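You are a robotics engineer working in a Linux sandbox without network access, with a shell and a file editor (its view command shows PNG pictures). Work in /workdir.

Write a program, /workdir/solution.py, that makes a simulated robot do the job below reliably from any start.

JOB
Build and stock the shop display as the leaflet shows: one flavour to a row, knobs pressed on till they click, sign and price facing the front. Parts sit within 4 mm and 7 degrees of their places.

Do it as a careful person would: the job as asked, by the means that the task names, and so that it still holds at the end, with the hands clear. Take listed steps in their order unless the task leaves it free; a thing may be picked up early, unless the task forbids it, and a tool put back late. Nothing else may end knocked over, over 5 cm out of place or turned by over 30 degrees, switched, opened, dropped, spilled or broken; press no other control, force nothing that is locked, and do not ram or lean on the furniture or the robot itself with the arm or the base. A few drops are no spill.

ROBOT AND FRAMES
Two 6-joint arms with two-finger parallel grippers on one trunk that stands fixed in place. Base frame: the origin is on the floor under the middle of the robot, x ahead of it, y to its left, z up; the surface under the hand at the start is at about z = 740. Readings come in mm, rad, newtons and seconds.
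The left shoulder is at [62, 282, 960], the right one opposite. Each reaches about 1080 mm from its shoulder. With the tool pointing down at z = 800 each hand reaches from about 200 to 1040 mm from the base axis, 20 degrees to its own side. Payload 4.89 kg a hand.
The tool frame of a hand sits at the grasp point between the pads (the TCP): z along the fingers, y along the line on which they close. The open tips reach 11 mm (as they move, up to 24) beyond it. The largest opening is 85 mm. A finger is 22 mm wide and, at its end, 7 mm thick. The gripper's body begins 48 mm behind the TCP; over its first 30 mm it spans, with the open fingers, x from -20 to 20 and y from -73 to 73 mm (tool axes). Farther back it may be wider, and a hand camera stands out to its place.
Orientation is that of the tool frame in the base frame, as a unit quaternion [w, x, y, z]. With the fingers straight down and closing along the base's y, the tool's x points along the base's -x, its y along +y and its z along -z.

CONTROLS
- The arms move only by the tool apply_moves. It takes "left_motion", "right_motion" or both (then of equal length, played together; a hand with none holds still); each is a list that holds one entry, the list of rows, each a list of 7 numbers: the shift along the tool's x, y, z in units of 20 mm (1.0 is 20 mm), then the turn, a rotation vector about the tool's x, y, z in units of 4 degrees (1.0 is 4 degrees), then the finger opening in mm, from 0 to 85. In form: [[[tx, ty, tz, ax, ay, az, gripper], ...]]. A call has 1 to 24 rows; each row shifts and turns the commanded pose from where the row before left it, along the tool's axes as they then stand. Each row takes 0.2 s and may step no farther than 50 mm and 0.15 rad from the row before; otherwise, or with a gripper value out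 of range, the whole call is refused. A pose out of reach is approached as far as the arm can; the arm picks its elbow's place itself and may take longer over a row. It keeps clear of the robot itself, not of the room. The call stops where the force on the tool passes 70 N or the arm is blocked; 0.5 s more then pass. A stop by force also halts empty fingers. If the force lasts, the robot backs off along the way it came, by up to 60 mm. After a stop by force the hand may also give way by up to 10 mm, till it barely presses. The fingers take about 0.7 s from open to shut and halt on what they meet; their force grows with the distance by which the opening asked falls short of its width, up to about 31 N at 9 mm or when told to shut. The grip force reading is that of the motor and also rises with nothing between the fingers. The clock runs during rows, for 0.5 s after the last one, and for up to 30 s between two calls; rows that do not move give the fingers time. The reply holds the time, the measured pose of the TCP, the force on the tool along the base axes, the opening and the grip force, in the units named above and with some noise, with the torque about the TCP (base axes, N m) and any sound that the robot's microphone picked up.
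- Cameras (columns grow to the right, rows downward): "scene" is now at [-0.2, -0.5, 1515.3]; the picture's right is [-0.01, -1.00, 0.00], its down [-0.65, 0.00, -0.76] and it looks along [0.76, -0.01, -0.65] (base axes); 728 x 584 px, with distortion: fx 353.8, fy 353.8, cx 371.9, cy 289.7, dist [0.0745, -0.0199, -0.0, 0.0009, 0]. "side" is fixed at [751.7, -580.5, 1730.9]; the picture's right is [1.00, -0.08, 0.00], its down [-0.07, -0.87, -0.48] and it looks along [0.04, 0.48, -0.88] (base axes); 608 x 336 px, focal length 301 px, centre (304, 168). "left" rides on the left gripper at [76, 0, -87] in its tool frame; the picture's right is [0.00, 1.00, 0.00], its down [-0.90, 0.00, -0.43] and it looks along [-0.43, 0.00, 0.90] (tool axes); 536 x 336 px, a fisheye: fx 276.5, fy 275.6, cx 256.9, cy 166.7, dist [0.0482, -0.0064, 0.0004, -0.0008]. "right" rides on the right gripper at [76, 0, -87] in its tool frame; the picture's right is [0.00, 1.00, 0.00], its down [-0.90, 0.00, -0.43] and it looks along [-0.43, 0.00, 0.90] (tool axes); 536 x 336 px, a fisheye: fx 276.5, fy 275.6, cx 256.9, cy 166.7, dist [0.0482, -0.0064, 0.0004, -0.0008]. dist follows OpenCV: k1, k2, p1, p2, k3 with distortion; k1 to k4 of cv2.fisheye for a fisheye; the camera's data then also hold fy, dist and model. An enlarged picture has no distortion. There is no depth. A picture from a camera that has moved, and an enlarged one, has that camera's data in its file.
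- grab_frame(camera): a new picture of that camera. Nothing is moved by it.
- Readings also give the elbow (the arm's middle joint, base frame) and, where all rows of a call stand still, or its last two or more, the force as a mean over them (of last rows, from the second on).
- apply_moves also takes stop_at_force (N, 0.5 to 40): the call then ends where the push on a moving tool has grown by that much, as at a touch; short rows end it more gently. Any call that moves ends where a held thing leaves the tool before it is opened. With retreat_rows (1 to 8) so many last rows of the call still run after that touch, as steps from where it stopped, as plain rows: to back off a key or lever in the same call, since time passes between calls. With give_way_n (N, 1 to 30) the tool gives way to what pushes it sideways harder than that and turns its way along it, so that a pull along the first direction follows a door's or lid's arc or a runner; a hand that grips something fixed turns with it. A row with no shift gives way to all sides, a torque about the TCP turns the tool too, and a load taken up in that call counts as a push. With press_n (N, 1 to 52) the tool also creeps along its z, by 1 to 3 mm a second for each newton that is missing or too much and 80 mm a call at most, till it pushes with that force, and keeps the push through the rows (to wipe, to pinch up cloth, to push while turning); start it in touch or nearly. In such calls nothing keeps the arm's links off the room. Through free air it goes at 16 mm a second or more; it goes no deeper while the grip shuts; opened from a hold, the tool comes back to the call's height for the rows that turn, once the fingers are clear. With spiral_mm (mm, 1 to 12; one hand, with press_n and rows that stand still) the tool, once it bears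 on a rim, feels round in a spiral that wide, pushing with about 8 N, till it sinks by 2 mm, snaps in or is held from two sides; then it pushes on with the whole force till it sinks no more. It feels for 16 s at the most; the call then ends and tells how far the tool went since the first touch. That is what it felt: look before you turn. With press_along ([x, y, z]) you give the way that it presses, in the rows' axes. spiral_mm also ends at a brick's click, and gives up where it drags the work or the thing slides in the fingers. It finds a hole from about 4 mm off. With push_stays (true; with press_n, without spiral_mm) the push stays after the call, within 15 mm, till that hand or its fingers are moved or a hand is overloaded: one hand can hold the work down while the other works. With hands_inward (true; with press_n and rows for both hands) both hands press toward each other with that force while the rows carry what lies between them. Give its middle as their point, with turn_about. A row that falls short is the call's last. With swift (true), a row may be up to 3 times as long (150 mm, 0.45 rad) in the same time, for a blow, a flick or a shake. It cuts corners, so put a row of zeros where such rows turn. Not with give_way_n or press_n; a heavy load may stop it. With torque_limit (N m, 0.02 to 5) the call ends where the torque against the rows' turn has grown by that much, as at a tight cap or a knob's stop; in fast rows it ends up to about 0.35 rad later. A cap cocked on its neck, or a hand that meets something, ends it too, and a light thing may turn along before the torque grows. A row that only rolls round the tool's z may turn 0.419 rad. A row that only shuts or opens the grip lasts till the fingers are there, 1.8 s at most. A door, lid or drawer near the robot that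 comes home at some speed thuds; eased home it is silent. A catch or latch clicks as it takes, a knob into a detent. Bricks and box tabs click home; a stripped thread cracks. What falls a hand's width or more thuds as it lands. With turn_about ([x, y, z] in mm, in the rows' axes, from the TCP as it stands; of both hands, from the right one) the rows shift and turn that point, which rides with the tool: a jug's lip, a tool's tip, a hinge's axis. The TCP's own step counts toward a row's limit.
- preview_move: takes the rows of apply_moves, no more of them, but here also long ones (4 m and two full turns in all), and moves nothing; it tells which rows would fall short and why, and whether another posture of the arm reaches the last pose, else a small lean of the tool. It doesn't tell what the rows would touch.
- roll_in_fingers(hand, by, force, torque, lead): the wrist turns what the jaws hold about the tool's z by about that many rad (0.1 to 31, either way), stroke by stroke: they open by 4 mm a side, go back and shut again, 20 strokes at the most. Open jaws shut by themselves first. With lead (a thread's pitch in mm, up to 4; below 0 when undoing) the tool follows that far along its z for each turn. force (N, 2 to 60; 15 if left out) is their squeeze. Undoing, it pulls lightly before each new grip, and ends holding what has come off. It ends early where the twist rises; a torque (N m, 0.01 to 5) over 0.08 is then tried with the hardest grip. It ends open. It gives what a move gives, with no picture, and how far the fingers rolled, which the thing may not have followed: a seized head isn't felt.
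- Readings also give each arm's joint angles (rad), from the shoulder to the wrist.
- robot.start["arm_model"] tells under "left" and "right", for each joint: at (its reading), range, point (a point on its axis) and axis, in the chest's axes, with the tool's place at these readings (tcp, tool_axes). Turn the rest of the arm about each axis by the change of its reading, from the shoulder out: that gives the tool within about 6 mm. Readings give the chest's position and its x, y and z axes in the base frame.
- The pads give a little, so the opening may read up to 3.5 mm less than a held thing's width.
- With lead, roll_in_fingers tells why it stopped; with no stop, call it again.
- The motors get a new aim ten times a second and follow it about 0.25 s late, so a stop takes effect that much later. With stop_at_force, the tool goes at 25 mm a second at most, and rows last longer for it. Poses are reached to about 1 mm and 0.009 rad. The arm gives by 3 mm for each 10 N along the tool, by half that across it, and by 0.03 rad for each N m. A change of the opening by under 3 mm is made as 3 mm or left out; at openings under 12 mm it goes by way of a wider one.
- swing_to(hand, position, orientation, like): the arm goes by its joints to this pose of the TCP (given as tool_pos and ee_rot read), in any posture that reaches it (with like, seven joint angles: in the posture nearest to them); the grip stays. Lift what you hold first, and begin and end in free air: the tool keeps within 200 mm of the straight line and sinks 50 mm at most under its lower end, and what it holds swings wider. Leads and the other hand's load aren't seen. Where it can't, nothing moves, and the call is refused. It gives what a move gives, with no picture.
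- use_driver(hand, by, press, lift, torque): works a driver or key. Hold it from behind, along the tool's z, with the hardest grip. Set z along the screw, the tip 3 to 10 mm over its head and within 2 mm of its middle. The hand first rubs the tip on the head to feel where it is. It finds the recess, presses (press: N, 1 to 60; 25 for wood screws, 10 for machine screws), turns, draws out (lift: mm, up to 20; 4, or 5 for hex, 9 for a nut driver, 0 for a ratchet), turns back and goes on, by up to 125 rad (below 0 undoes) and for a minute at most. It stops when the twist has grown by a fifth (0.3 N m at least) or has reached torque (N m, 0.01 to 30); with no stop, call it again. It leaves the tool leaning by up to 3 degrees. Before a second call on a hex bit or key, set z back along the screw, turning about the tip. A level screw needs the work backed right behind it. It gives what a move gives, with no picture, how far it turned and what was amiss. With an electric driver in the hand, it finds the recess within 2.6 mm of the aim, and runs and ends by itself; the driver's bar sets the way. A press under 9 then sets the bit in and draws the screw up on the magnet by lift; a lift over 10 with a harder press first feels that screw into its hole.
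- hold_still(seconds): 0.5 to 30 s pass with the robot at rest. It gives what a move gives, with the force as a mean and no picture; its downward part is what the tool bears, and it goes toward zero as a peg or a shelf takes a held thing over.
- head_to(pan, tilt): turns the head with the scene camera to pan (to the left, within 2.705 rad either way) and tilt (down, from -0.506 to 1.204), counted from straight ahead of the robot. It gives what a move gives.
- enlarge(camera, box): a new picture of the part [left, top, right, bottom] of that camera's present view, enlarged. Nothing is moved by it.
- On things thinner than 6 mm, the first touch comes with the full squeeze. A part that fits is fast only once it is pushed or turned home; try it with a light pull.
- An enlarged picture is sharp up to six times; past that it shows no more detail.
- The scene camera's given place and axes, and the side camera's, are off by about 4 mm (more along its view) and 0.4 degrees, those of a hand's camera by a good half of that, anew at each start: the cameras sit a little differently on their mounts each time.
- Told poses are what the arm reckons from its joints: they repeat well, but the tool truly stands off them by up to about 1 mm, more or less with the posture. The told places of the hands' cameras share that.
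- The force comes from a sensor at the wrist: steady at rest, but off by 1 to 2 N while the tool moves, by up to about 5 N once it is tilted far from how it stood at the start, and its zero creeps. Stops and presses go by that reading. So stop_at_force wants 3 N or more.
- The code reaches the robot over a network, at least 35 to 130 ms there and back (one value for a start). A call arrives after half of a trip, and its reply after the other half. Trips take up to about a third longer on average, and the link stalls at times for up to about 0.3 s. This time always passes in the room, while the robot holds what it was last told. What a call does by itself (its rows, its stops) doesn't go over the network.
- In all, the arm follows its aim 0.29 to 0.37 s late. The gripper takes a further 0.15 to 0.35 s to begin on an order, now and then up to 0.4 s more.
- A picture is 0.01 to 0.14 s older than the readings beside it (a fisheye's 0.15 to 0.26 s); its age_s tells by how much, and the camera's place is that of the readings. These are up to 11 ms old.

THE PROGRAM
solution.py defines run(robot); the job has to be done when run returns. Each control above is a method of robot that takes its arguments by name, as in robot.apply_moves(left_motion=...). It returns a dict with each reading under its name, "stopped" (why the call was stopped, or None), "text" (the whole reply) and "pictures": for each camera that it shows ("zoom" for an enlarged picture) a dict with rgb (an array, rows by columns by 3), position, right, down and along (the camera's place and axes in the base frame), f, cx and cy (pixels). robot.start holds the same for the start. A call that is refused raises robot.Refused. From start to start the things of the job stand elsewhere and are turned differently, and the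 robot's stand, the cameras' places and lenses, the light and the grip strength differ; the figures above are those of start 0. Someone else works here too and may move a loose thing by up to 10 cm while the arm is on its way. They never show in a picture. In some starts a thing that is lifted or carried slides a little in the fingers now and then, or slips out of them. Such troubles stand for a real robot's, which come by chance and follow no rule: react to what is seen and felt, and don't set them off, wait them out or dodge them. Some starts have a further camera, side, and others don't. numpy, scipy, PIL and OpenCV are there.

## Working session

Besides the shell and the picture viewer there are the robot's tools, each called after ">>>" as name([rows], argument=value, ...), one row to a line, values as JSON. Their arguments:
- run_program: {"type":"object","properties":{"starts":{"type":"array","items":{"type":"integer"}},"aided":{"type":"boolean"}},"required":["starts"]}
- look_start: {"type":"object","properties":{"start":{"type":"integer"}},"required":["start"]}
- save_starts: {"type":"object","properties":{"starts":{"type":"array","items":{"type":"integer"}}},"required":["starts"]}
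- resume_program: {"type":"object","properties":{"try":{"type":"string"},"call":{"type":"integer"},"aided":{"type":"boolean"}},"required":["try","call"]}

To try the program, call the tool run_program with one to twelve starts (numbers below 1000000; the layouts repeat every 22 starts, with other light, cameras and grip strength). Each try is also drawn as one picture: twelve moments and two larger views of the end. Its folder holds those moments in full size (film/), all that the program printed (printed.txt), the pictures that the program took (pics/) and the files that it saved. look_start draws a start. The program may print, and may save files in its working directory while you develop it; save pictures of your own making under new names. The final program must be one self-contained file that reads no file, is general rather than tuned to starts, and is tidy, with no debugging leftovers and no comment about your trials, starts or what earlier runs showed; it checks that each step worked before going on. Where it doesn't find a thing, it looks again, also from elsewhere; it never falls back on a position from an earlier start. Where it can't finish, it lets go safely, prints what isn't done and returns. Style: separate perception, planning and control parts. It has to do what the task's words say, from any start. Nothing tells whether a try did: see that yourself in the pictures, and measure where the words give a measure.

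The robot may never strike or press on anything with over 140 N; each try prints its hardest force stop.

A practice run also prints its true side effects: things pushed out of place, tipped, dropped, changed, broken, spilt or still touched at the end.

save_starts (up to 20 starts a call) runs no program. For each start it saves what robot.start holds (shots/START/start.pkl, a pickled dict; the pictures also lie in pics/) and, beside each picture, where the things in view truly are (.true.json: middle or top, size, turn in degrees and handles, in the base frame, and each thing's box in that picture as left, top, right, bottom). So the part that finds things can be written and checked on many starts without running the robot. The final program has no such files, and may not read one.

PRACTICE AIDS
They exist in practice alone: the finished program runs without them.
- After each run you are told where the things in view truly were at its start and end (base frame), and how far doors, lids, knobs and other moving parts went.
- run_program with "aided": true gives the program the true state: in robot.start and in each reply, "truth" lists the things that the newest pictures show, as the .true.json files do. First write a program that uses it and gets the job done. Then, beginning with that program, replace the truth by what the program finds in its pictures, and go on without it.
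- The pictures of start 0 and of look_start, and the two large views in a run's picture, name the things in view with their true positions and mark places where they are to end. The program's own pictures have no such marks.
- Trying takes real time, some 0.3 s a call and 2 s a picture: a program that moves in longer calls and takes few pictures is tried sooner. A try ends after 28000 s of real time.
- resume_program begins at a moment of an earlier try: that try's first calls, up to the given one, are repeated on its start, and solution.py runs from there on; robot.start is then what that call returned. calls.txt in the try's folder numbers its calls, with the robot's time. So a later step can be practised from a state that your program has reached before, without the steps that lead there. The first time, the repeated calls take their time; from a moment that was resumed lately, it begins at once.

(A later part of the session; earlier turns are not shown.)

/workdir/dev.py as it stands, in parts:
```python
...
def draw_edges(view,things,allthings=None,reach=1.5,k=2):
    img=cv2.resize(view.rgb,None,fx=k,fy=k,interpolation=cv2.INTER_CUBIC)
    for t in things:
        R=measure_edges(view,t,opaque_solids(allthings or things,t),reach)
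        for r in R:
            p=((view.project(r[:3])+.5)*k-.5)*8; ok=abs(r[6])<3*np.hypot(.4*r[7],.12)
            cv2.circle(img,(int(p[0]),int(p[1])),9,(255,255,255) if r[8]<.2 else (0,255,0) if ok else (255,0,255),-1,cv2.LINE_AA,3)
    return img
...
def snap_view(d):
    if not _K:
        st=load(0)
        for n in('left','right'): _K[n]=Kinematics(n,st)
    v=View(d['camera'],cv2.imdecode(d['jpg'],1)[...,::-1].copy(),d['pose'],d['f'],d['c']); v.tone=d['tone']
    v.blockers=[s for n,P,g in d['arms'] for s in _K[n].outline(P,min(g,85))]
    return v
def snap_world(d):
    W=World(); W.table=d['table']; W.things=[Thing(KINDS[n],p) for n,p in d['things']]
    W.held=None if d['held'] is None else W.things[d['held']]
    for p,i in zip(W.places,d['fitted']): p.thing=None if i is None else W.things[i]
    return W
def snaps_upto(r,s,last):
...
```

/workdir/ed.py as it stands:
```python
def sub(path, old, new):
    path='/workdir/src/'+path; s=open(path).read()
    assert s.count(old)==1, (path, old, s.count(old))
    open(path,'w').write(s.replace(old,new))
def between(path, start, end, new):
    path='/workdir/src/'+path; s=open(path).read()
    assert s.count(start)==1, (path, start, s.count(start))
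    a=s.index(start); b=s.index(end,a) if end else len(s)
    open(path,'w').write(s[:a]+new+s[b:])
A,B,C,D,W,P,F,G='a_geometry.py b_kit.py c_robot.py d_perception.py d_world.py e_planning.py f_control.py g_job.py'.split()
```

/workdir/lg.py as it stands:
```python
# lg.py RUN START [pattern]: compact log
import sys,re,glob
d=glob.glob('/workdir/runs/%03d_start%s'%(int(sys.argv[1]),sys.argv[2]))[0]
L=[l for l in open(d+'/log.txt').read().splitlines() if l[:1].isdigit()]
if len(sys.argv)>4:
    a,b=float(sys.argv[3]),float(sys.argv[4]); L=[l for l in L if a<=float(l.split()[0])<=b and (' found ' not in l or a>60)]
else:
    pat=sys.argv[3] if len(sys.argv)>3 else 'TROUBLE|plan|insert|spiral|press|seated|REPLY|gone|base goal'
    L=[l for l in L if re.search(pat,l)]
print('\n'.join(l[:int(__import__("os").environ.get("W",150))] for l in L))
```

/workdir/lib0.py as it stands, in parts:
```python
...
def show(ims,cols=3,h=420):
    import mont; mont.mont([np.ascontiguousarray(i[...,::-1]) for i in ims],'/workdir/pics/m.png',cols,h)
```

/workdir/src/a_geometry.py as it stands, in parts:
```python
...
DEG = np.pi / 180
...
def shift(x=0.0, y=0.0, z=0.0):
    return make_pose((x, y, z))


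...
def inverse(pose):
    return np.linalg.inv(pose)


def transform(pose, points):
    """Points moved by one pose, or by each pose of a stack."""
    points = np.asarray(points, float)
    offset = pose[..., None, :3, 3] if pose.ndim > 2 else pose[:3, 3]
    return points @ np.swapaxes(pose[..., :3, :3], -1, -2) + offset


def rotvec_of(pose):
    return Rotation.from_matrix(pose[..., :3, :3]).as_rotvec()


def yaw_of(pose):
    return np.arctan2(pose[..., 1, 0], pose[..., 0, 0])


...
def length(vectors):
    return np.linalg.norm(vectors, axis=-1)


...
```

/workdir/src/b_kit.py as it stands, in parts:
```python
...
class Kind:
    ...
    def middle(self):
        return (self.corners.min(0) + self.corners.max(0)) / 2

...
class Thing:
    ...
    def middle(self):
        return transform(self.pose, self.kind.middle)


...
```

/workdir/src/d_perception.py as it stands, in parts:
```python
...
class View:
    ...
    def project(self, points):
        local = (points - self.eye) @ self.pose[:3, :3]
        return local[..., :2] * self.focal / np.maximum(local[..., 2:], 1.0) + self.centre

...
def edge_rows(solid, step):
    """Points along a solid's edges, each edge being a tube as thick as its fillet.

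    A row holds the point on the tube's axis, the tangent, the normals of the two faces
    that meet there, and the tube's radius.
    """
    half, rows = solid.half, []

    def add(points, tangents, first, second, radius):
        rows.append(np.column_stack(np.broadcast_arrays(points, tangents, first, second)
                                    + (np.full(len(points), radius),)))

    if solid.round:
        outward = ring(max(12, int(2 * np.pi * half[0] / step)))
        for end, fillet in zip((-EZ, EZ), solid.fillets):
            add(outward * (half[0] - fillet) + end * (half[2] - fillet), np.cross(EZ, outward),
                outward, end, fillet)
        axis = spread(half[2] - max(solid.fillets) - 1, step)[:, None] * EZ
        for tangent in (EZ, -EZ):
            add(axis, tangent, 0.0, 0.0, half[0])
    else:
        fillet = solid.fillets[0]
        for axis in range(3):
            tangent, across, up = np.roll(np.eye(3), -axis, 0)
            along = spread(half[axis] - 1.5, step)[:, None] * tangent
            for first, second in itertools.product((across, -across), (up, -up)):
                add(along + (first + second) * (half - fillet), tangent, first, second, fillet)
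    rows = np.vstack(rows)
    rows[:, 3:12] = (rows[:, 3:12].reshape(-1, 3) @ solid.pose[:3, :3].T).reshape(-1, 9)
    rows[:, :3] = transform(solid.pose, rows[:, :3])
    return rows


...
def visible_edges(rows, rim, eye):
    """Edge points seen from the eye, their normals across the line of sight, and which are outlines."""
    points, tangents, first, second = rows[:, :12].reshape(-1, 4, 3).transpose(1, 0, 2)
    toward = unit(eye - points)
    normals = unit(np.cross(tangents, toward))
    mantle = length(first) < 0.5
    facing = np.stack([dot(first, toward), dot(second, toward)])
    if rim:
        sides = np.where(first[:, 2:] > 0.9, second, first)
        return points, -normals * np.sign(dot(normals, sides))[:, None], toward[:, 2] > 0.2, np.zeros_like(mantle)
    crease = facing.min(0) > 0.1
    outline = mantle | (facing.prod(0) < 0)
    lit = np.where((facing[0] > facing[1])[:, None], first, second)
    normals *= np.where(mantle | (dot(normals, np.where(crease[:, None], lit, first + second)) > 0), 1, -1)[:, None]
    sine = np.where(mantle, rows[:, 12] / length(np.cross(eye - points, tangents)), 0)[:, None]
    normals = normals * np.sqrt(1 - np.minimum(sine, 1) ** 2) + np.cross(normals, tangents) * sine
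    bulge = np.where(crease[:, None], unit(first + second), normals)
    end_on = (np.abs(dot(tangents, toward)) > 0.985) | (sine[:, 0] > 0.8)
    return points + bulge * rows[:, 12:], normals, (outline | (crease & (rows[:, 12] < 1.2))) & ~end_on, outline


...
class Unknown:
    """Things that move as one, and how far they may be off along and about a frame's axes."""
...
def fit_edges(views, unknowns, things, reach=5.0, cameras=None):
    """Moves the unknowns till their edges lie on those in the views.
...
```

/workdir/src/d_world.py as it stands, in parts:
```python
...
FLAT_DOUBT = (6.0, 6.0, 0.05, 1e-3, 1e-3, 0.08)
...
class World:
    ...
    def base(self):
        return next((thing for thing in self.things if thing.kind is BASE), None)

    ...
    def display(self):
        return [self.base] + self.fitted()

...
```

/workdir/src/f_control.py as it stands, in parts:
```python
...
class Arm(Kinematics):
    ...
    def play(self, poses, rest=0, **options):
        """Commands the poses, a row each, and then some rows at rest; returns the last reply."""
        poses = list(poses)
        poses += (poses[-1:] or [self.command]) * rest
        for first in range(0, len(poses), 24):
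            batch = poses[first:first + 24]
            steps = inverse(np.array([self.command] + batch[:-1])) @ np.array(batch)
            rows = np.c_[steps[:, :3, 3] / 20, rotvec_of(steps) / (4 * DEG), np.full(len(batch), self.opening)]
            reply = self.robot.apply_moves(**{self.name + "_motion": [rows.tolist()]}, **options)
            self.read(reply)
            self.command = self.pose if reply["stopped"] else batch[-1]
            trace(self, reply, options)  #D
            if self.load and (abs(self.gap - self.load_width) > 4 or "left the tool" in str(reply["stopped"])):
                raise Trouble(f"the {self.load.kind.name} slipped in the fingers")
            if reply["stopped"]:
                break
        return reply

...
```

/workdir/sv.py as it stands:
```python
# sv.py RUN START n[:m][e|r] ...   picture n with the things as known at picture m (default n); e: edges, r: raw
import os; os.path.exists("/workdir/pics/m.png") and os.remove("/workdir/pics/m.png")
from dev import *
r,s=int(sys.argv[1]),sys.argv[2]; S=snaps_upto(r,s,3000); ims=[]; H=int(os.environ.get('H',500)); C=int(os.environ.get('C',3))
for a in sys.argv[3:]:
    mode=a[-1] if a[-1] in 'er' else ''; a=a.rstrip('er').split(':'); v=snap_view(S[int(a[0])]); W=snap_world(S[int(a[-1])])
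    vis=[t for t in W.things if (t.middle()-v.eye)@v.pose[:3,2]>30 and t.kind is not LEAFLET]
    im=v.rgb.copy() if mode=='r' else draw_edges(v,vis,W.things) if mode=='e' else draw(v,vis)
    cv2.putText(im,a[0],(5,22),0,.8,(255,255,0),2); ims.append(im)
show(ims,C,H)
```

```bash
cd /workdir && cat dev.py; grep -n -E '^#(8[5-9]|9[0-9]|10[0-5]) ' runs/018_start102/moves.txt | cut -c1-260; python3 lg.py 18 102 195 245
```

```text
import glob,os,time,sys
for f in sorted(glob.glob('/workdir/src/[a-e]*.py')): exec(compile(open(f).read(),f,'exec'))
def note(*a): pass
def snapshot(v): pass
def delta(*a): return 0
from lib0 import load,truth,views,show
NAMES={'display base':BASE,'short post':SHORT_POST,'display shelf':SHELF,'tall post':TALL_POST,'header sign':SIGN,'price block':PRICE,'spiral cracker tub':BROWN_TUB,'macaroni tub':RED_TUB,'cheese stick tub':YELLOW_TUB}
def mkview(v,start):
    p=v['pic']; R=Rotation.from_matrix(np.c_[p['right'],p['down'],p['along']]).as_matrix()
    w=View(v['cam'],p['rgb'],make_pose(p['position'],R),p['f'],(p['cx'],p['cy']))
    w.blockers=[s for n,(P,g) in v['tools'].items() for s in Kinematics(n,start).outline(P,g)]
    return w
def true_things(s):
    return [Thing(NAMES[t['name']],flat_pose(*t['centre'][:2],TABLE,t['yaw']*DEG)) for t in truth(s) if t['name'] in NAMES]
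def draw(view,things,img=None):
    img=view.rgb.copy() if img is None else img
    for t in things:
        for s in t.solids():
            h=cv2.convexHull((view.project(s.corners())*8).astype(np.int32)); cv2.polylines(img,[h],True,(255,0,255),1,cv2.LINE_AA,3)
        a=view.project(transform(t.pose,[[0,0,t.kind.size[2]],[0,-25,t.kind.size[2]]]))
        if t.kind.period>4: cv2.line(img,*[tuple(int(q) for q in b) for b in a],(0,255,0),2)
    return img
def disc(c,r): return np.asarray(c)[:2]+r*ring(8)[:,:2]
def draw_edges(view,things,allthings=None,reach=1.5,k=2):
    img=cv2.resize(view.rgb,None,fx=k,fy=k,interpolation=cv2.INTER_CUBIC)
    for t in things:
        R=measure_edges(view,t,opaque_solids(allthings or things,t),reach)
        for r in R:
            p=((view.project(r[:3])+.5)*k-.5)*8; ok=abs(r[6])<3*np.hypot(.4*r[7],.12)
            cv2.circle(img,(int(p[0]),int(p[1])),9,(255,255,255) if r[8]<.2 else (0,255,0) if ok else (255,0,255),-1,cv2.LINE_AA,3)
    return img
def calibrated(s):
    st=load(s); L=views(s); V=[mkview(v,st) for v in L]
    w=stitch(V[:3]); w.blockers=V[0].blockers; tab=find_table(w)
    B=[v for v,l in zip(V,L) if l['tag']=='base']; O=[v for v,l in zip(V,L) if l['tag']=='over']
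    T=true_things(s); b=[t for t in T if t.kind is BASE][0]
    flat=(20,20,.01,1e-4,1e-4,.2)
    m=Matcher(w,BASE,w.outline(w.blockers,10)).search(disc(b.pose[:2,3],40))
    b0=Thing(BASE,m.pose); fit_edges([w],[Unknown([b0],b0.pose,flat)],[b0],6)
    w.pose=b.pose@inverse(b0.pose)@w.pose; told={v.camera:v.pose for v in B}; hand=(2.5,2.5,3,.005,.005,.005)
    fit_edges(B+[w],[Unknown([b],b.pose,flat)],[b],10,dict(left=hand,right=hand,scene=(20,20,20,.02,.02,.02)))
    new={v.camera:v.pose for v in B}
    for v in O: v.pose=v.pose@inverse(told[v.camera])@new[v.camera]
    return T,w,B,O,tab
def regress(kind,rows):
    R=np.vstack(rows); R=R[(R[:,8]>.5)&(np.abs(R[:,6])<2)]; parts=list(kind.solids)+list(kind.hollows)
    for i,p in enumerate(parts):
        r=R[R[:,9]==i]
        if len(r)<20: continue
        q=r[:,:3]-p.pose[:3,3]; n=r[:,3:6]; hollow=i>=len(kind.solids)
        top=q[:,2]>p.half[2]-max(p.fillets)-.3; bot=q[:,2]<-p.half[2]+max(p.fillets)+.3
        if p.round: A=np.c_[n[:,:2],dot(n[:,:2],unit(q[:,:2])),n[:,2]*top,n[:,2]*bot]; lab='dx dy dr top bot'
        else: A=np.c_[n[:,:2],n[:,:2]*np.sign(q[:,:2])*(np.abs(q[:,:2])>p.half[:2]-1),n[:,2]*top,n[:,2]*bot]; lab='dx dy hx hy top bot'
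        w=np.ones(len(r))
        for _ in range(8):
            x=np.linalg.solve(A.T@(A*w[:,None])+.3*np.eye(A.shape[1]),A.T@(w*r[:,6])); e=r[:,6]-A@x; w=1/(1+(e/.25)**2)
        print(kind.name,i,p.pose[:2,3],len(r),' '.join('%s %.2f'%z for z in zip(lab.split(),x)),'mad %.2f'%np.median(np.abs(e)))
def local_rows(view,t,T,reach=2):
    R=measure_edges(view,t,opaque_solids(T,t),reach); R[:,:3]=transform(inverse(t.pose),R[:,:3]); R[:,3:6]=R[:,3:6]@t.pose[:3,:3]; return R
import pickle
KINDS={k.name:k for k in KIT}
def run_dir(r,s=None):
    return sorted(glob.glob('/workdir/runs/%03d_start%s'%(r,'*' if s is None else s)))[0]
def snaps(r,s=None):
    out={}
    with open(run_dir(r,s)+'/snaps.pkl','rb') as f:
        while True:
            try: d=pickle.load(f)
            except EOFError: break
            out[d['n']]=d
    return out
_K={}
def snap_view(d):
    if not _K:
        st=load(0)
        for n in('left','right'): _K[n]=Kinematics(n,st)
    v=View(d['camera'],cv2.imdecode(d['jpg'],1)[...,::-1].copy(),d['pose'],d['f'],d['c']); v.tone=d['tone']
    v.blockers=[s for n,P,g in d['arms'] for s in _K[n].outline(P,min(g,85))]
    return v
def snap_world(d):
    W=World(); W.table=d['table']; W.things=[Thing(KINDS[n],p) for n,p in d['things']]
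    W.held=None if d['held'] is None else W.things[d['held']]
    for p,i in zip(W.places,d['fitted']): p.thing=None if i is None else W.things[i]
    return W
def snaps_upto(r,s,last):
    out={}
    with open(run_dir(r,s)+'/snaps.pkl','rb') as f:
        while True:
            try: d=pickle.load(f)
            except EOFError: break
            if d['n']>last: break
            out[d['n']]=d
    return out
def crop(S,n,kind,m=None,k=3,half=None):
    v=snap_view(S[n]); W=snap_world(S[m or n]); t=min((t for t in W.things if t.kind is kind),key=lambda t:length(t.middle()-v.eye))
    e=draw_edges(v,[t],W.things,1.5,k); p=(v.project(t.middle())*k).astype(int); r=int(k*(half or .75*kind.size.max())*v.focal/length(t.middle()-v.eye))
    return np.clip(e[max(p[1]-r,0):p[1]+r,max(p[0]-r,0):p[0]+r]*1.5,0,255).astype(np.uint8)
60:#86 194.0 r [861.2 24.7 839.5] [1.3 -0.6 -1.3] gap 23.8 F [-0.4 0.0 1.1] T [-0.02, -0.03, -0.02]   
61:#87 195.1 r [860.2 25.8 839.6] [1.0 -0.3 -1.4] gap 23.8 F [0.1 -0.5 0.4] T [0.08, 0.04, 0.02]   
62:#88 197.0 r [860.4 27.1 833.3] [0.0 0.0 0.0] gap 23.8 F [0.6 1.4 2.0] T [0.12, -0.02, 0.02] {'stop_at_force': 6.0} stopped in row 7 (right hand): the force on the tool changed by as much as  
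63:#89 198.3 r [860.1 25.8 839.7] [-0.3 -1.3 -0.1] gap 23.8 F [-0.4 -0.1 0.5] T [0.02, -0.05, -0.03]   
64:#91 200.5 r [860.6 26.0 832.9] [0.0 0.0 0.0] gap 23.8 F [-0.3 0.8 0.0] T [0.13, -0.02, -0.01] {'stop_at_force': 6.0} stopped in row 7 (right hand): the force on the tool changed by as much as  
65:#92 218.5 r [861.0 26.8 821.8] [0.4 0.8 -11.1] gap 23.0 F [-9.2 0.5 9.3] T [0.13, 0.3, -0.01] {'press_n': 9.0, 'press_along': [-0.27433170152499786, -0.0013492902733162337, 0.9616341804210987], 'spiral_mm': 4.0}  {'the right tool went since the first touch'
66:#93 220.7 r [861.0 26.7 821.8] [0.4 0.7 -11.1] gap 30.0 F [-0.7 0.1 1.2] T [-0.03, -0.07, -0.03]   
67:#94 223.2 r [863.6 25.6 881.9] [3.0 -0.4 -16.0] gap 30.0 F [0.2 -0.2 0.2] T [0.04, 0.04, 0.0]   
68:#96 228.9 r [952.1 -364.8 872.4] [-1.7 -2.5 -9.6] gap 28.1 F [0.3 -0.1 11.0] T [-0.16, -0.06, 0.08]   
69:#99 231.2 r [946.8 -356.2 878.3] [0.0 0.0 0.0] gap 24.6 F [0.0 -0.6 2.9] T [-0.02, 0.02, -0.02]  stopped in row 3 (right hand): the held thing left the tool; the commanded  
70:#100 233.6 r [947.6 -356.6 880.6] [0.1 -0.1 -1.4] gap 24.2 F [-0.2 0.5 0.4] T [-0.06, -0.02, -0.02]   
71:#103 235.6 r [950.7 -351.8 882.4] [-0.1 -0.1 -1.0] gap 24.2 F [-0.1 0.0 0.3] T [0.0, -0.01, -0.02]   
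72:#104 238.1 r [950.9 -351.8 848.1] [0.1 -0.1 -1.3] gap 24.2 F [-0.1 0.2 1.1] T [-0.04, -0.01, 0.0] {'stop_at_force': 7.0}  
195 settle 2 [-0.1 -0.2 -0.2]
197 insert left tall post True 10.51 [0.6 1.4 2.0]
198 pic 90 right
198 display [-0.1 -0.2 0.0] 0.64 151
198   fit tall post 0.95 98 [0.0 0.1 -0.3 -0.2 0.0 -0.0]
198 settle 0 [-0.4 0.1 -0.0]
200 insert left tall post True 10.17 [-0.3 0.8 0.0]
218 REPLY None {'the right tool went since the first touch': [0.7, 0.8, -0.9]}
218 spiral -0.93
223 pic 95 right
223 display [-2.3 -0.5 0.0] 0.63 177
223   fit tall post 0.77 137 [-0.5 -1.3 -0.2 0.2 0.0 -0.0]
223   fit tall post 0.93 91 [4.5 -3.1 -5.3 -1.2 -3.7 0.0]
223   fit tall post 0.93 87 [4.2 -3.0 -4.3 -1.2 -3.7 0.0]
223   fit tall post 0.93 85 [4.0 -2.9 -3.3 -1.2 -3.6 0.0]
223   fit tall post 0.30 135 [-0.6 -1.5 8.8 0.2 2.5 0.1]
223   fit tall post 0.93 91 [4.0 -3.1 -3.7 -1.3 -3.6 0.0]
223   fit tall post 0.94 89 [4.1 -3.1 -4.2 -1.3 -3.6 0.0]
223   fit tall post 0.54 134 [2.0 -3.0 12.0 -1.4 0.3 0.1]
223 seated left tall post 1.38 0.22 [-1.4 0.4 -0.2]
223 plan right tall post False header sign right 2.32 [-90.7 0.0 -8.0]
229 pic 97 scene
229 pic 98 right
231 REPLY stopped in row 3 (right hand): the held thing left the tool; the commanded pose is now the measured one {}
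231 TROUBLE the right arm stopped: stopped in row 3 (right hand): the held thing left the tool; the commanded pose is now the measured one
231 plan right tall post False header sign right 2.07 [-90.7 0.0 -8.0]
234 pic 101 scene
234 pic 102 right
236 settle 0 [-0.2 -0.1 0.4]
238 pic 105 scene
238 pic 106 right
240 settle 1 [-0.1 0.3 0.4]
242 gripped header sign 12.10 [-0.6 -0.1 0.3]
```

```bash
cd /workdir && python3 lg.py 18 102 'display|calib' | head -40; H=600 C=2 python3 sv.py 18 102 90e 95e
```

```text
48 calibration 0.98
141 display [0.0 0.3 -0.0] 0.95 325
145 display [0.1 0.2 0.0] 0.97 238
158 display [-0.2 -0.4 -0.0] 0.96 331
185 display [-0.6 -2.4 0.0] 0.63 191
193 display [0.7 -0.6 0.0] 0.61 151
198 display [-0.1 -0.2 0.0] 0.64 151
223 display [-2.3 -0.5 0.0] 0.63 177
274 display [0.8 2.5 -0.0] 0.99 127
278 display [0.1 0.3 0.0] 1.00 103
286 display [-0.6 -0.2 -0.0] 1.00 101
304 display [0.4 -0.2 0.0] 0.87 203
309 display [-0.3 -0.4 0.0] 0.96 125
320 display [-0.0 -0.1 0.0] 0.93 221
342 display [0.0 0.4 0.0] 0.99 176
350 display [0.0 0.1 0.0] 0.92 130
363 display [-0.1 0.4 -0.0] 0.98 229
426 display [-0.1 -0.0 0.0] 0.86 1166
434 display [-0.0 -0.2 -0.0] 0.83 1093
447 display [0.2 -0.0 -0.0] 0.83 1228
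474 display [0.2 0.1 -0.0] 0.87 1488
481 display [0.1 -0.3 -0.0] 0.93 1403
494 display [-0.0 0.2 -0.0] 0.93 1466
543 display [-0.2 -0.3 0.0] 0.99 536
549 display [0.4 0.1 0.0] 0.95 360
560 display [-0.2 0.1 0.0] 0.94 494
577 display [-0.1 -0.1 -0.0] 0.95 598
582 display [0.3 0.3 -0.0] 0.99 311
615 display [-0.5 0.0 -0.0] 0.77 514
636 display [0.3 -0.0 -0.0] 0.75 607
640 display [0.3 0.0 -0.0] 0.65 599
651 display [-0.3 -0.1 -0.0] 0.75 577
670 display [0.0 0.5 0.0] 0.81 886
678 display [0.0 -0.1 0.0] 0.76 770
690 display [-0.3 0.0 -0.0] 0.84 872
712 display [-0.2 -0.5 0.0] 0.82 768
718 display [0.2 0.5 0.0] 0.81 659
726 display [-0.2 -0.0 -0.0] 0.87 741
755 display [0.4 -0.7 0.0] 0.70 861
763 display [0.1 -0.2 0.0] 0.84 583
```

View /workdir/pics/m.png

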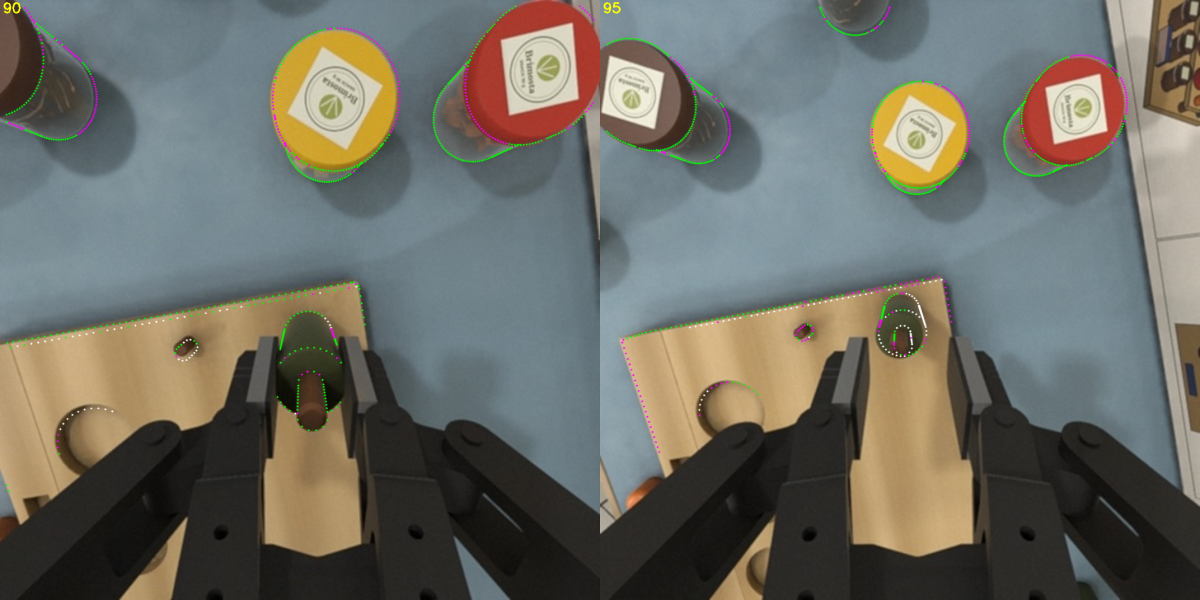

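```bash
cd /workdir && cat > exp/t1.py <<'E'
from dev import *
S=snaps_upto(18,'102',130)
def delta(frame, a, b):
    d = inverse(frame) @ b @ inverse(a) @ frame
    return np.r_[d[:3, 3], rotvec_of(d) / DEG]
np.set_printoptions(precision=2,suppress=True)
for n in sorted(S):
    if n<55: continue
    v=snap_view(S[n]); W=snap_world(S[n]); b=W.base
    if v.camera=='scene': continue
    p0=b.pose.copy(); out=[]
    for doubt,reach in ((FLAT_DOUBT,5),(FLAT_DOUBT,9),((6,6,6,.03,.03,.08),5)):
        b.pose=p0.copy(); u=Unknown([b],b.pose,doubt); fit_edges([v],[u],W.things,reach)
        out.append((round(u.agreement,2),u.count,delta(p0,p0,b.pose)))
    print(n,p0[:2,3],round(yaw_of(p0)/DEG,2),*out)
E
python3 exp/t1.py; grep -n -E '^#(7[0-9]|8[0-5]) ' runs/018_start102/moves.txt | cut -c1-200; grep -i -A12 'display base' runs/018_start102/*.txt | grep -i 'base' | head
```

```text
59 [848.98 -70.01] -90.41 (np.float64(0.96), 325, array([-0.31,  0.02, -0.02,  0.01, -0.01,  0.05])) (np.float64(0.96), 325, array([-0.31,  0.02, -0.02,  0.01, -0.01,  0.04])) (np.float64(0.96), 325, array([-0.33,  0.06, -0.15,  0.03, -0.03,  0.04]))
61 [849.   -69.71] -90.37 (np.float64(0.96), 238, array([-0.2 ,  0.08,  0.01, -0.  , -0.04,  0.03])) (np.float64(0.93), 238, array([-0.22,  0.09,  0.01, -0.  , -0.04,  0.05])) (np.float64(0.82), 196, array([-0.18,  2.53,  6.54,  6.04,  0.08, -0.02]))
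67 [779.41 -84.97] -90.48 (np.float64(0.91), 331, array([ 0.4 , -0.24, -0.01,  0.01, -0.02, -0.11])) (np.float64(0.91), 331, array([ 0.39, -0.23, -0.01,  0.01, -0.02, -0.12])) (np.float64(0.91), 331, array([ 0.37, -0.2 , -0.09,  0.05, -0.05, -0.11]))
70 [779.22 -85.37] -90.62 (np.float64(0.0), 0, array([ 0., -0.,  0.,  0.,  0.,  0.])) (np.float64(0.0), 0, array([ 0., -0.,  0.,  0.,  0.,  0.])) (np.float64(0.0), 0, array([ 0., -0.,  0.,  0.,  0.,  0.]))
73 [779.22 -85.37] -90.62 (np.float64(0.0), 0, array([ 0., -0.,  0.,  0.,  0.,  0.])) (np.float64(0.0), 0, array([ 0., -0.,  0.,  0.,  0.,  0.])) (np.float64(0.0), 0, array([ 0., -0.,  0.,  0.,  0.,  0.]))
79 [779.22 -85.37] -90.62 (np.float64(0.61), 191, array([ 2.36, -0.57,  0.01, -0.02,  0.01,  0.  ])) (np.float64(0.61), 191, array([ 2.35, -0.55,  0.01, -0.03,  0.01,  0.01])) (np.float64(0.56), 180, array([ 1.8 ,  0.45,  1.99, -0.28, -0.48,  0.05]))
85 [778.63 -87.77] -90.61 (np.float64(0.64), 151, array([ 0.64,  0.7 ,  0.01, -0.02,  0.01,  0.08])) (np.float64(0.32), 152, array([ 0.45,  0.91,  0.01, -0.02,  0.  ,  0.07])) (np.float64(0.95), 97, array([ 0.09,  1.47,  8.69,  1.99, -4.6 ,  0.2 ]))
90 [779.31 -88.4 ] -90.54 (np.float64(0.63), 151, array([ 0.18, -0.17,  0.01, -0.02,  0.01,  0.03])) (np.float64(0.64), 153, array([ 0.1 , -0.13,  0.01, -0.02,  0.02,  0.03])) (np.float64(0.94), 98, array([-0.47,  0.67,  8.94,  2.08, -4.68,  0.18]))
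95 [779.2  -88.59] -90.49 (np.float64(0.63), 177, array([ 0.47, -2.22,  0.01, -0.02,  0.01, -0.23])) (np.float64(0.63), 177, array([ 0.49, -2.2 ,  0.01, -0.02,  0.01, -0.22])) (np.float64(0.44), 165, array([-0.3 , -0.95,  2.39, -0.12, -0.37, -0.14]))
98 [776.92 -89.07] -90.74 (np.float64(0.92), 63, array([-2.72,  0.18, -0.  ,  0.  ,  0.01,  0.  ])) (np.float64(0.92), 63, array([-2.72,  0.19, -0.  ,  0.  ,  0.01, -0.  ])) (np.float64(0.92), 64, array([-4.27, -1.57, -1.45, -0.35,  1.03,  0.16]))
102 [776.92 -89.07] -90.74 (np.float64(0.96), 95, array([-2.84,  0.28, -0.01, -0.  ,  0.03, -0.04])) (np.float64(0.95), 95, array([-2.84,  0.26, -0.01, -0.  ,  0.03, -0.03])) (np.float64(0.96), 97, array([-3.27, -0.89,  2.16, -0.71,  1.3 ,  0.23]))
106 [776.92 -89.07] -90.74 (np.float64(0.9), 59, array([-2.82,  0.29, -0.  ,  0.  ,  0.02, -0.02])) (np.float64(0.88), 59, array([-2.86,  0.32, -0.  ,  0.  ,  0.02, -0.04])) (np.float64(0.87), 60, array([-3.98, -1.36, -0.13, -0.41,  1.19,  0.16]))
111 [776.92 -89.07] -90.74 (np.float64(0.0), 0, array([ 0., -0.,  0.,  0., -0.,  0.])) (np.float64(0.0), 0, array([ 0., -0.,  0.,  0., -0.,  0.])) (np.float64(0.0), 0, array([ 0., -0.,  0.,  0., -0.,  0.]))
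118 [776.92 -89.07] -90.74 (np.float64(0.0), 0, array([ 0., -0.,  0.,  0., -0.,  0.])) (np.float64(0.0), 0, array([ 0., -0.,  0.,  0., -0.,  0.])) (np.float64(0.0), 0, array([ 0., -0.,  0.,  0., -0.,  0.]))
120 [776.92 -89.07] -90.74 (np.float64(0.0), 0, array([ 0., -0.,  0.,  0., -0.,  0.])) (np.float64(0.0), 0, array([ 0., -0.,  0.,  0., -0.,  0.])) (np.float64(0.0), 0, array([ 0., -0.,  0.,  0., -0.,  0.]))
122 [776.92 -89.07] -90.74 (np.float64(0.0), 0, array([ 0., -0.,  0.,  0., -0.,  0.])) (np.float64(0.0), 0, array([ 0., -0.,  0.,  0., -0.,  0.])) (np.float64(0.0), 0, array([ 0., -0.,  0.,  0., -0.,  0.]))
127 [776.92 -89.07] -90.74 (np.float64(0.99), 127, array([-2.47,  0.81, -0.  , -0.01,  0.  ,  0.03])) (np.float64(1.0), 127, array([-2.47,  0.79, -0.  , -0.  ,  0.01,  0.04])) (np.float64(1.0), 127, array([-2.4 ,  0.42,  0.84, -0.26,  0.1 ,  0.09]))
130 [777.76 -86.62] -90.71 (np.float64(1.0), 103, array([-0.28,  0.08,  0.  , -0.01, -0.02,  0.01])) (np.float64(1.0), 103, array([-0.27,  0.08,  0.  , -0.  , -0.02,  0.01])) (np.float64(1.0), 102, array([-0.18, -0.32,  0.82, -0.27, -0.01,  0.02]))
48:#71 168.9 r [1015.3 -364.8 867.1] [-0.1 -0.8 0.1] gap 36.3 F [0.0 -0.3 0.7] T [0.06, 0.01, 0.04]   
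49:#72 172.6 r [1015.9 -364.4 804.0] [0.5 -0.4 -0.0] gap 36.3 F [-0.2 -0.4 0.9] T [0.06, -0.01, 0.04] {'stop_at_force': 7.0}  
50:#74 174.1 r [1015.9 -364.7 802.4] [0.7 -0.6 -0.0] gap 36.3 F [-0.1 -0.5 0.1] T [0.09, -0.01, 0.04]   
51:#75 175.8 r [1016.0 -364.6 802.1] [0.8 -0.5 -0.3] gap 23.8 F [0.2 -0.2 0.0] T [0.08, 0.01, 0.04]   
52:#76 178.2 r [1015.6 -364.5 866.9] [0.4 -0.4 -0.5] gap 23.8 F [0.1 -0.2 -0.2] T [0.05, -0.01, 0.01]   
53:#77 183.8 r [862.2 27.6 886.0] [1.4 -0.7 -1.4] gap 23.8 F [-0.4 -0.2 0.8] T [0.02, -0.04, -0.01]   
54:#78 185.1 r [862.2 27.8 886.0] [1.4 -0.5 -1.4] gap 23.8 F [-0.2 -0.1 0.8] T [0.0, -0.01, 0.01]   
55:#80 186.2 r [859.8 26.0 886.5] [1.0 -0.5 -0.8] gap 23.8 F [-0.3 -0.2 0.3] T [0.04, -0.01, 0.0]   
56:#81 189.3 r [859.8 26.0 839.9] [1.0 -0.5 -1.0] gap 23.8 F [-0.1 -0.2 0.8] T [0.02, 0.0, 0.02] {'stop_at_force': 8.0}  
57:#82 190.4 r [859.9 26.0 838.9] [0.8 -0.4 -1.7] gap 23.8 F [-0.7 -0.4 0.5] T [0.06, -0.07, -0.02]   
58:#83 191.6 r [860.0 26.2 839.9] [0.7 -0.0 -1.2] gap 23.8 F [-0.1 0.0 0.7] T [-0.01, 0.0, 0.0]   
59:#84 192.7 r [859.9 26.2 839.9] [0.6 0.3 -1.0] gap 23.8 F [-0.1 -0.1 1.0] T [0.0, 0.01, 0.0]   
```

```bash
cd /workdir && cat > exp/t1.py <<'E'
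from dev import *
S=snaps_upto(18,'102',140)
ims=[]
for n in (79,90):
    v=snap_view(S[n]); W=snap_world(S[n]); b=W.base; b.pose=snap_world(S[130]).base.pose
    print(v.eye, transform(inverse(b.pose),v.eye))
    e=draw_edges(v,[b],W.things,1.5,3)
    r=cv2.resize(v.rgb,None,fx=3,fy=3,interpolation=cv2.INTER_CUBIC)
    ims+= [e[620:1250,:1200], r[620:1250,:1200]]
show(ims,2,400)
E
python3 exp/t1.py
```

```text
[868.51485868  75.65407439 987.66549996] [-163.48820637   88.46306099  247.67081027]
[866.41373672  73.45382382 940.96665455] [-161.24205294   86.44185071  200.97062309]
```

View /workdir/pics/m.png

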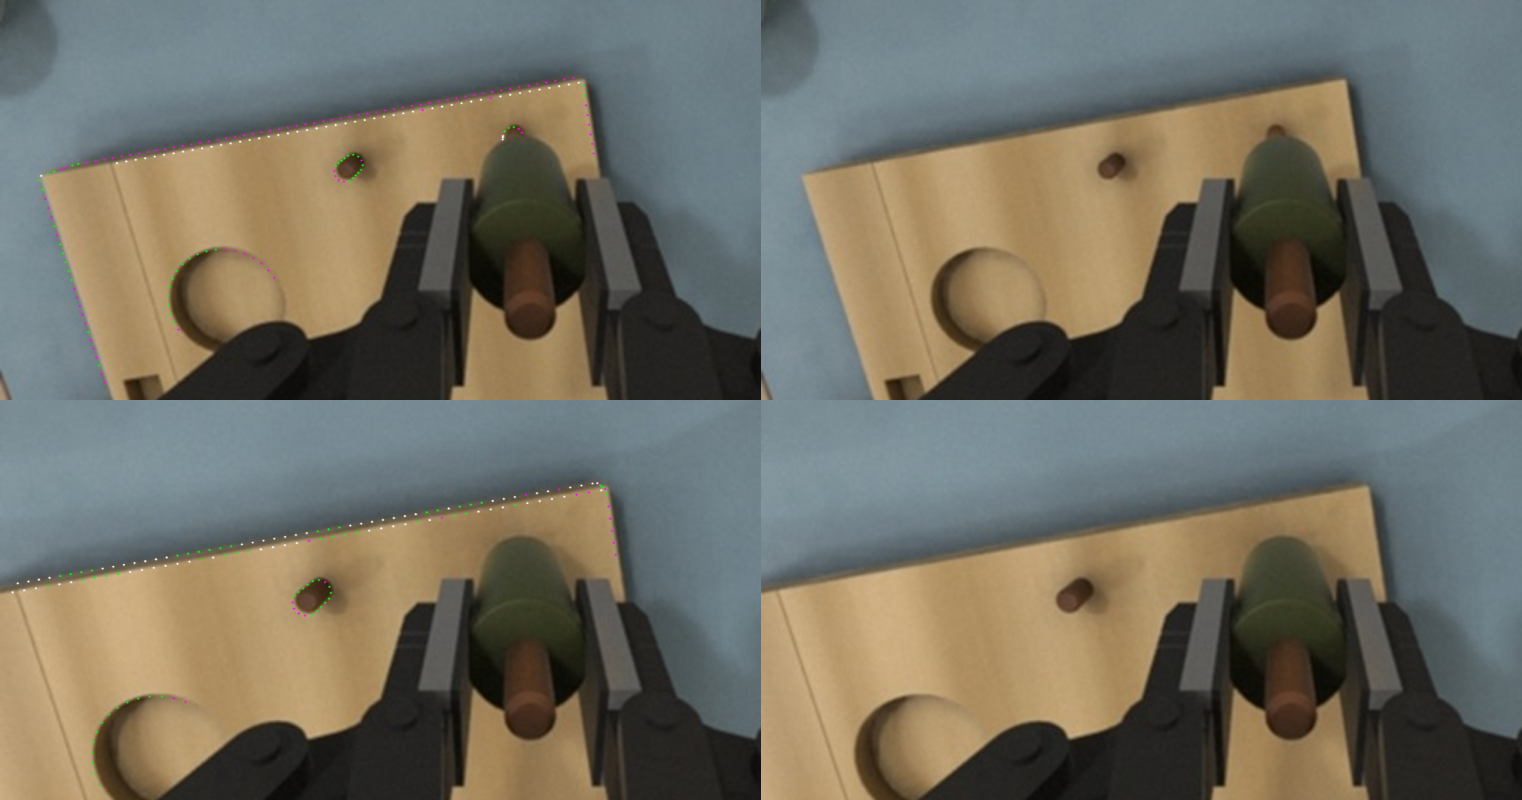

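```bash
cd /workdir && cp -r src /tmp/src_v3 && cat > exp/scatter.py <<'E'
from dev import *
import warnings
rng=np.random.default_rng(0); tot=[]
for r,s in [(18,x) for x in ('0','1','3','100','101','102')]:
    S=snaps_upto(r,s,3000); rows=[]
    for n in sorted(S):
        d=S[n]
        if d['camera']=='scene' or d['held'] is None: continue
        W=snap_world(d); b=W.base
        if b is None or length((W.held.middle()-b.middle())[:2])>150: continue
        if n%2: continue
        v=snap_view(d); T=W.display(); p0=b.pose.copy()
        m=shift(*rng.normal(size=2)*.8)
        for t in T: t.pose=m@t.pose
        u=Unknown(T,b.pose,FLAT_DOUBT); fit_edges([v],[u],W.things,5)
        rows.append(np.r_[n,b.pose[:2,3],u.agreement,u.count])
    R=np.array(rows); med=np.array([np.median(R[max(0,i-4):i+5,1:3],0) for i in range(len(R))]); e=length(R[:,1:3]-med); tot+=list(e)
    print(s,len(R),'err mean %.2f max %.2f'%(e.mean(),e.max()),'agr %.2f min %.2f'%(R[:,3].mean(),R[:,3].min()),'count min',R[:,4].min(),[(int(R[i,0]),round(e[i],1)) for i in np.flatnonzero(e>1)])
print(np.mean(tot),np.percentile(tot,95))
E
time python3 exp/scatter.py
python3 - <<'E'
from ed import *
sub(D,'''    A row holds the point on the tube's axis, the tangent, the normals of the two faces
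    that meet there, and the tube's radius.
    """
    half, rows = solid.half, []

    def add(points, tangents, first, second, radius):
        rows.append(np.column_stack(np.broadcast_arrays(points, tangents, first, second)
                                    + (np.full(len(points), radius),)))
''','''    A row holds the point on the tube's axis, the tangent, the normals of the two faces
    that meet there, the tube's radius and the widths of the two faces.
    """
    half, rows = solid.half, []

    def add(points, tangents, first, second, radius, widths=(1e3, 1e3)):
        rows.append(np.column_stack((*np.broadcast_arrays(points, tangents, first, second),
                                     np.tile((radius, *widths), (len(points), 1)))))
''')
sub(D,'''                add(along + (first + second) * (half - fillet), tangent, first, second, fillet)''',
'''                add(along + (first + second) * (half - fillet), tangent, first, second, fillet,
                    (2 * half @ up, 2 * half @ across))''')
sub(D,'''    return points + bulge * rows[:, 12:], normals, (outline | (crease & (rows[:, 12] < 1.2))) & ~end_on, outline''',
'''    apparent = facing * rows[:, 13:].T
    sliver = np.any((apparent > 0.7) & (apparent < 3.5), 0)  # its two edges could be mistaken for each other
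    usable = (outline | (crease & (rows[:, 12] < 1.2))) & ~end_on & ~sliver
    return points + bulge * rows[:, 12:13], normals, usable, outline''')
E
python3 exp/scatter.py
```

```text
0 21 err mean 0.52 max 1.21 agr 0.88 min 0.75 count min 98.0 [(480, np.float64(1.2))]
1 12 err mean 0.48 max 0.87 agr 0.93 min 0.69 count min 89.0 []
3 18 err mean 0.52 max 0.99 agr 0.91 min 0.78 count min 76.0 []
100 21 err mean 0.69 max 1.68 agr 0.90 min 0.74 count min 88.0 [(266, np.float64(1.1)), (272, np.float64(1.3)), (292, np.float64(1.2)), (296, np.float64(1.6)), (470, np.float64(1.7)), (498, np.float64(1.0))]
101 16 err mean 0.43 max 1.25 agr 0.93 min 0.82 count min 110.0 [(500, np.float64(1.3))]
102 19 err mean 0.56 max 2.81 agr 0.88 min 0.64 count min 103.0 [(90, np.float64(2.8)), (544, np.float64(1.1))]
0.5433895279652793 1.2241757683339427
0 21 err mean 0.53 max 1.21 agr 0.89 min 0.75 count min 98.0 [(480, np.float64(1.2))]
1 12 err mean 0.48 max 0.88 agr 0.94 min 0.70 count min 89.0 []
3 18 err mean 0.52 max 0.99 agr 0.91 min 0.79 count min 76.0 []
100 21 err mean 0.70 max 1.69 agr 0.90 min 0.74 count min 88.0 [(266, np.float64(1.1)), (272, np.float64(1.3)), (292, np.float64(1.1)), (296, np.float64(1.6)), (470, np.float64(1.7)), (498, np.float64(1.0))]
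101 16 err mean 0.43 max 1.25 agr 0.94 min 0.84 count min 110.0 [(500, np.float64(1.3))]
102 19 err mean 0.48 max 1.26 agr 0.90 min 0.77 count min 47.0 [(90, np.float64(1.3)), (544, np.float64(1.1))]
0.5318068423741807 1.1911442684959666
real	0m36.097s
user	0m35.489s
sys	0m0.624s
```

```bash
cd /workdir && python3 - <<'E'
from ed import *
sub(F,'''            self.command = self.pose if reply["stopped"] else batch[-1]''','''            self.command = self.pose if reply["stopped"] or "press_n" in options else batch[-1]''')
E
cat > exp/t1.py <<'E'
from dev import *
S=snaps_upto(18,'1',330)
ims=[]
for n in (299,309,317,325):
    v=snap_view(S[n]); p=v.project(np.array([900,110,765.])).astype(int); r=int(75*v.focal/length(v.eye-[900,110,765])); print(n,v.camera,p,r)
    im=np.pad(v.rgb,((r,r),(r,r),(0,0)))[p[1]:p[1]+2*r,p[0]:p[0]+2*r]
    ims.append(cv2.resize(im,(380,380),interpolation=cv2.INTER_CUBIC))
show(ims,4,380)
E
python3 exp/t1.py; cat runs/018_start1/printed.txt | tail -3; ls runs/018_start1; grep -n -E ' 5[56][0-9]\.' runs/018_start1/calls.txt | cut -c1-100
```

```text
299 scene [176 257] 68
309 left [153 108] 70
317 left [248 320] 54
325 left [430  36] 77
Not done: left yellow tub not in its place, right red tub not in its place, middle red tub not in its place, left red tub not in its place, right brown tub not in its place, middle brown tub not in its place, left brown tub not in its place, price block not in its place, header sign not in its place (last trouble: no way to get at the yellow tub)
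calls.txt
film
film.png
log.txt
moves.txt
pics
printed.txt
snaps.pkl
solution.py
289:289 552.8 s apply_moves
290:290 552.8 s enlarge
291:291 554.1 s apply_moves
292:292 556.5 s apply_moves
293:293 558.9 s apply_moves
294:294 561.6 s apply_moves
295:295 563.6 s apply_moves
296:296 565.3 s apply_moves
```

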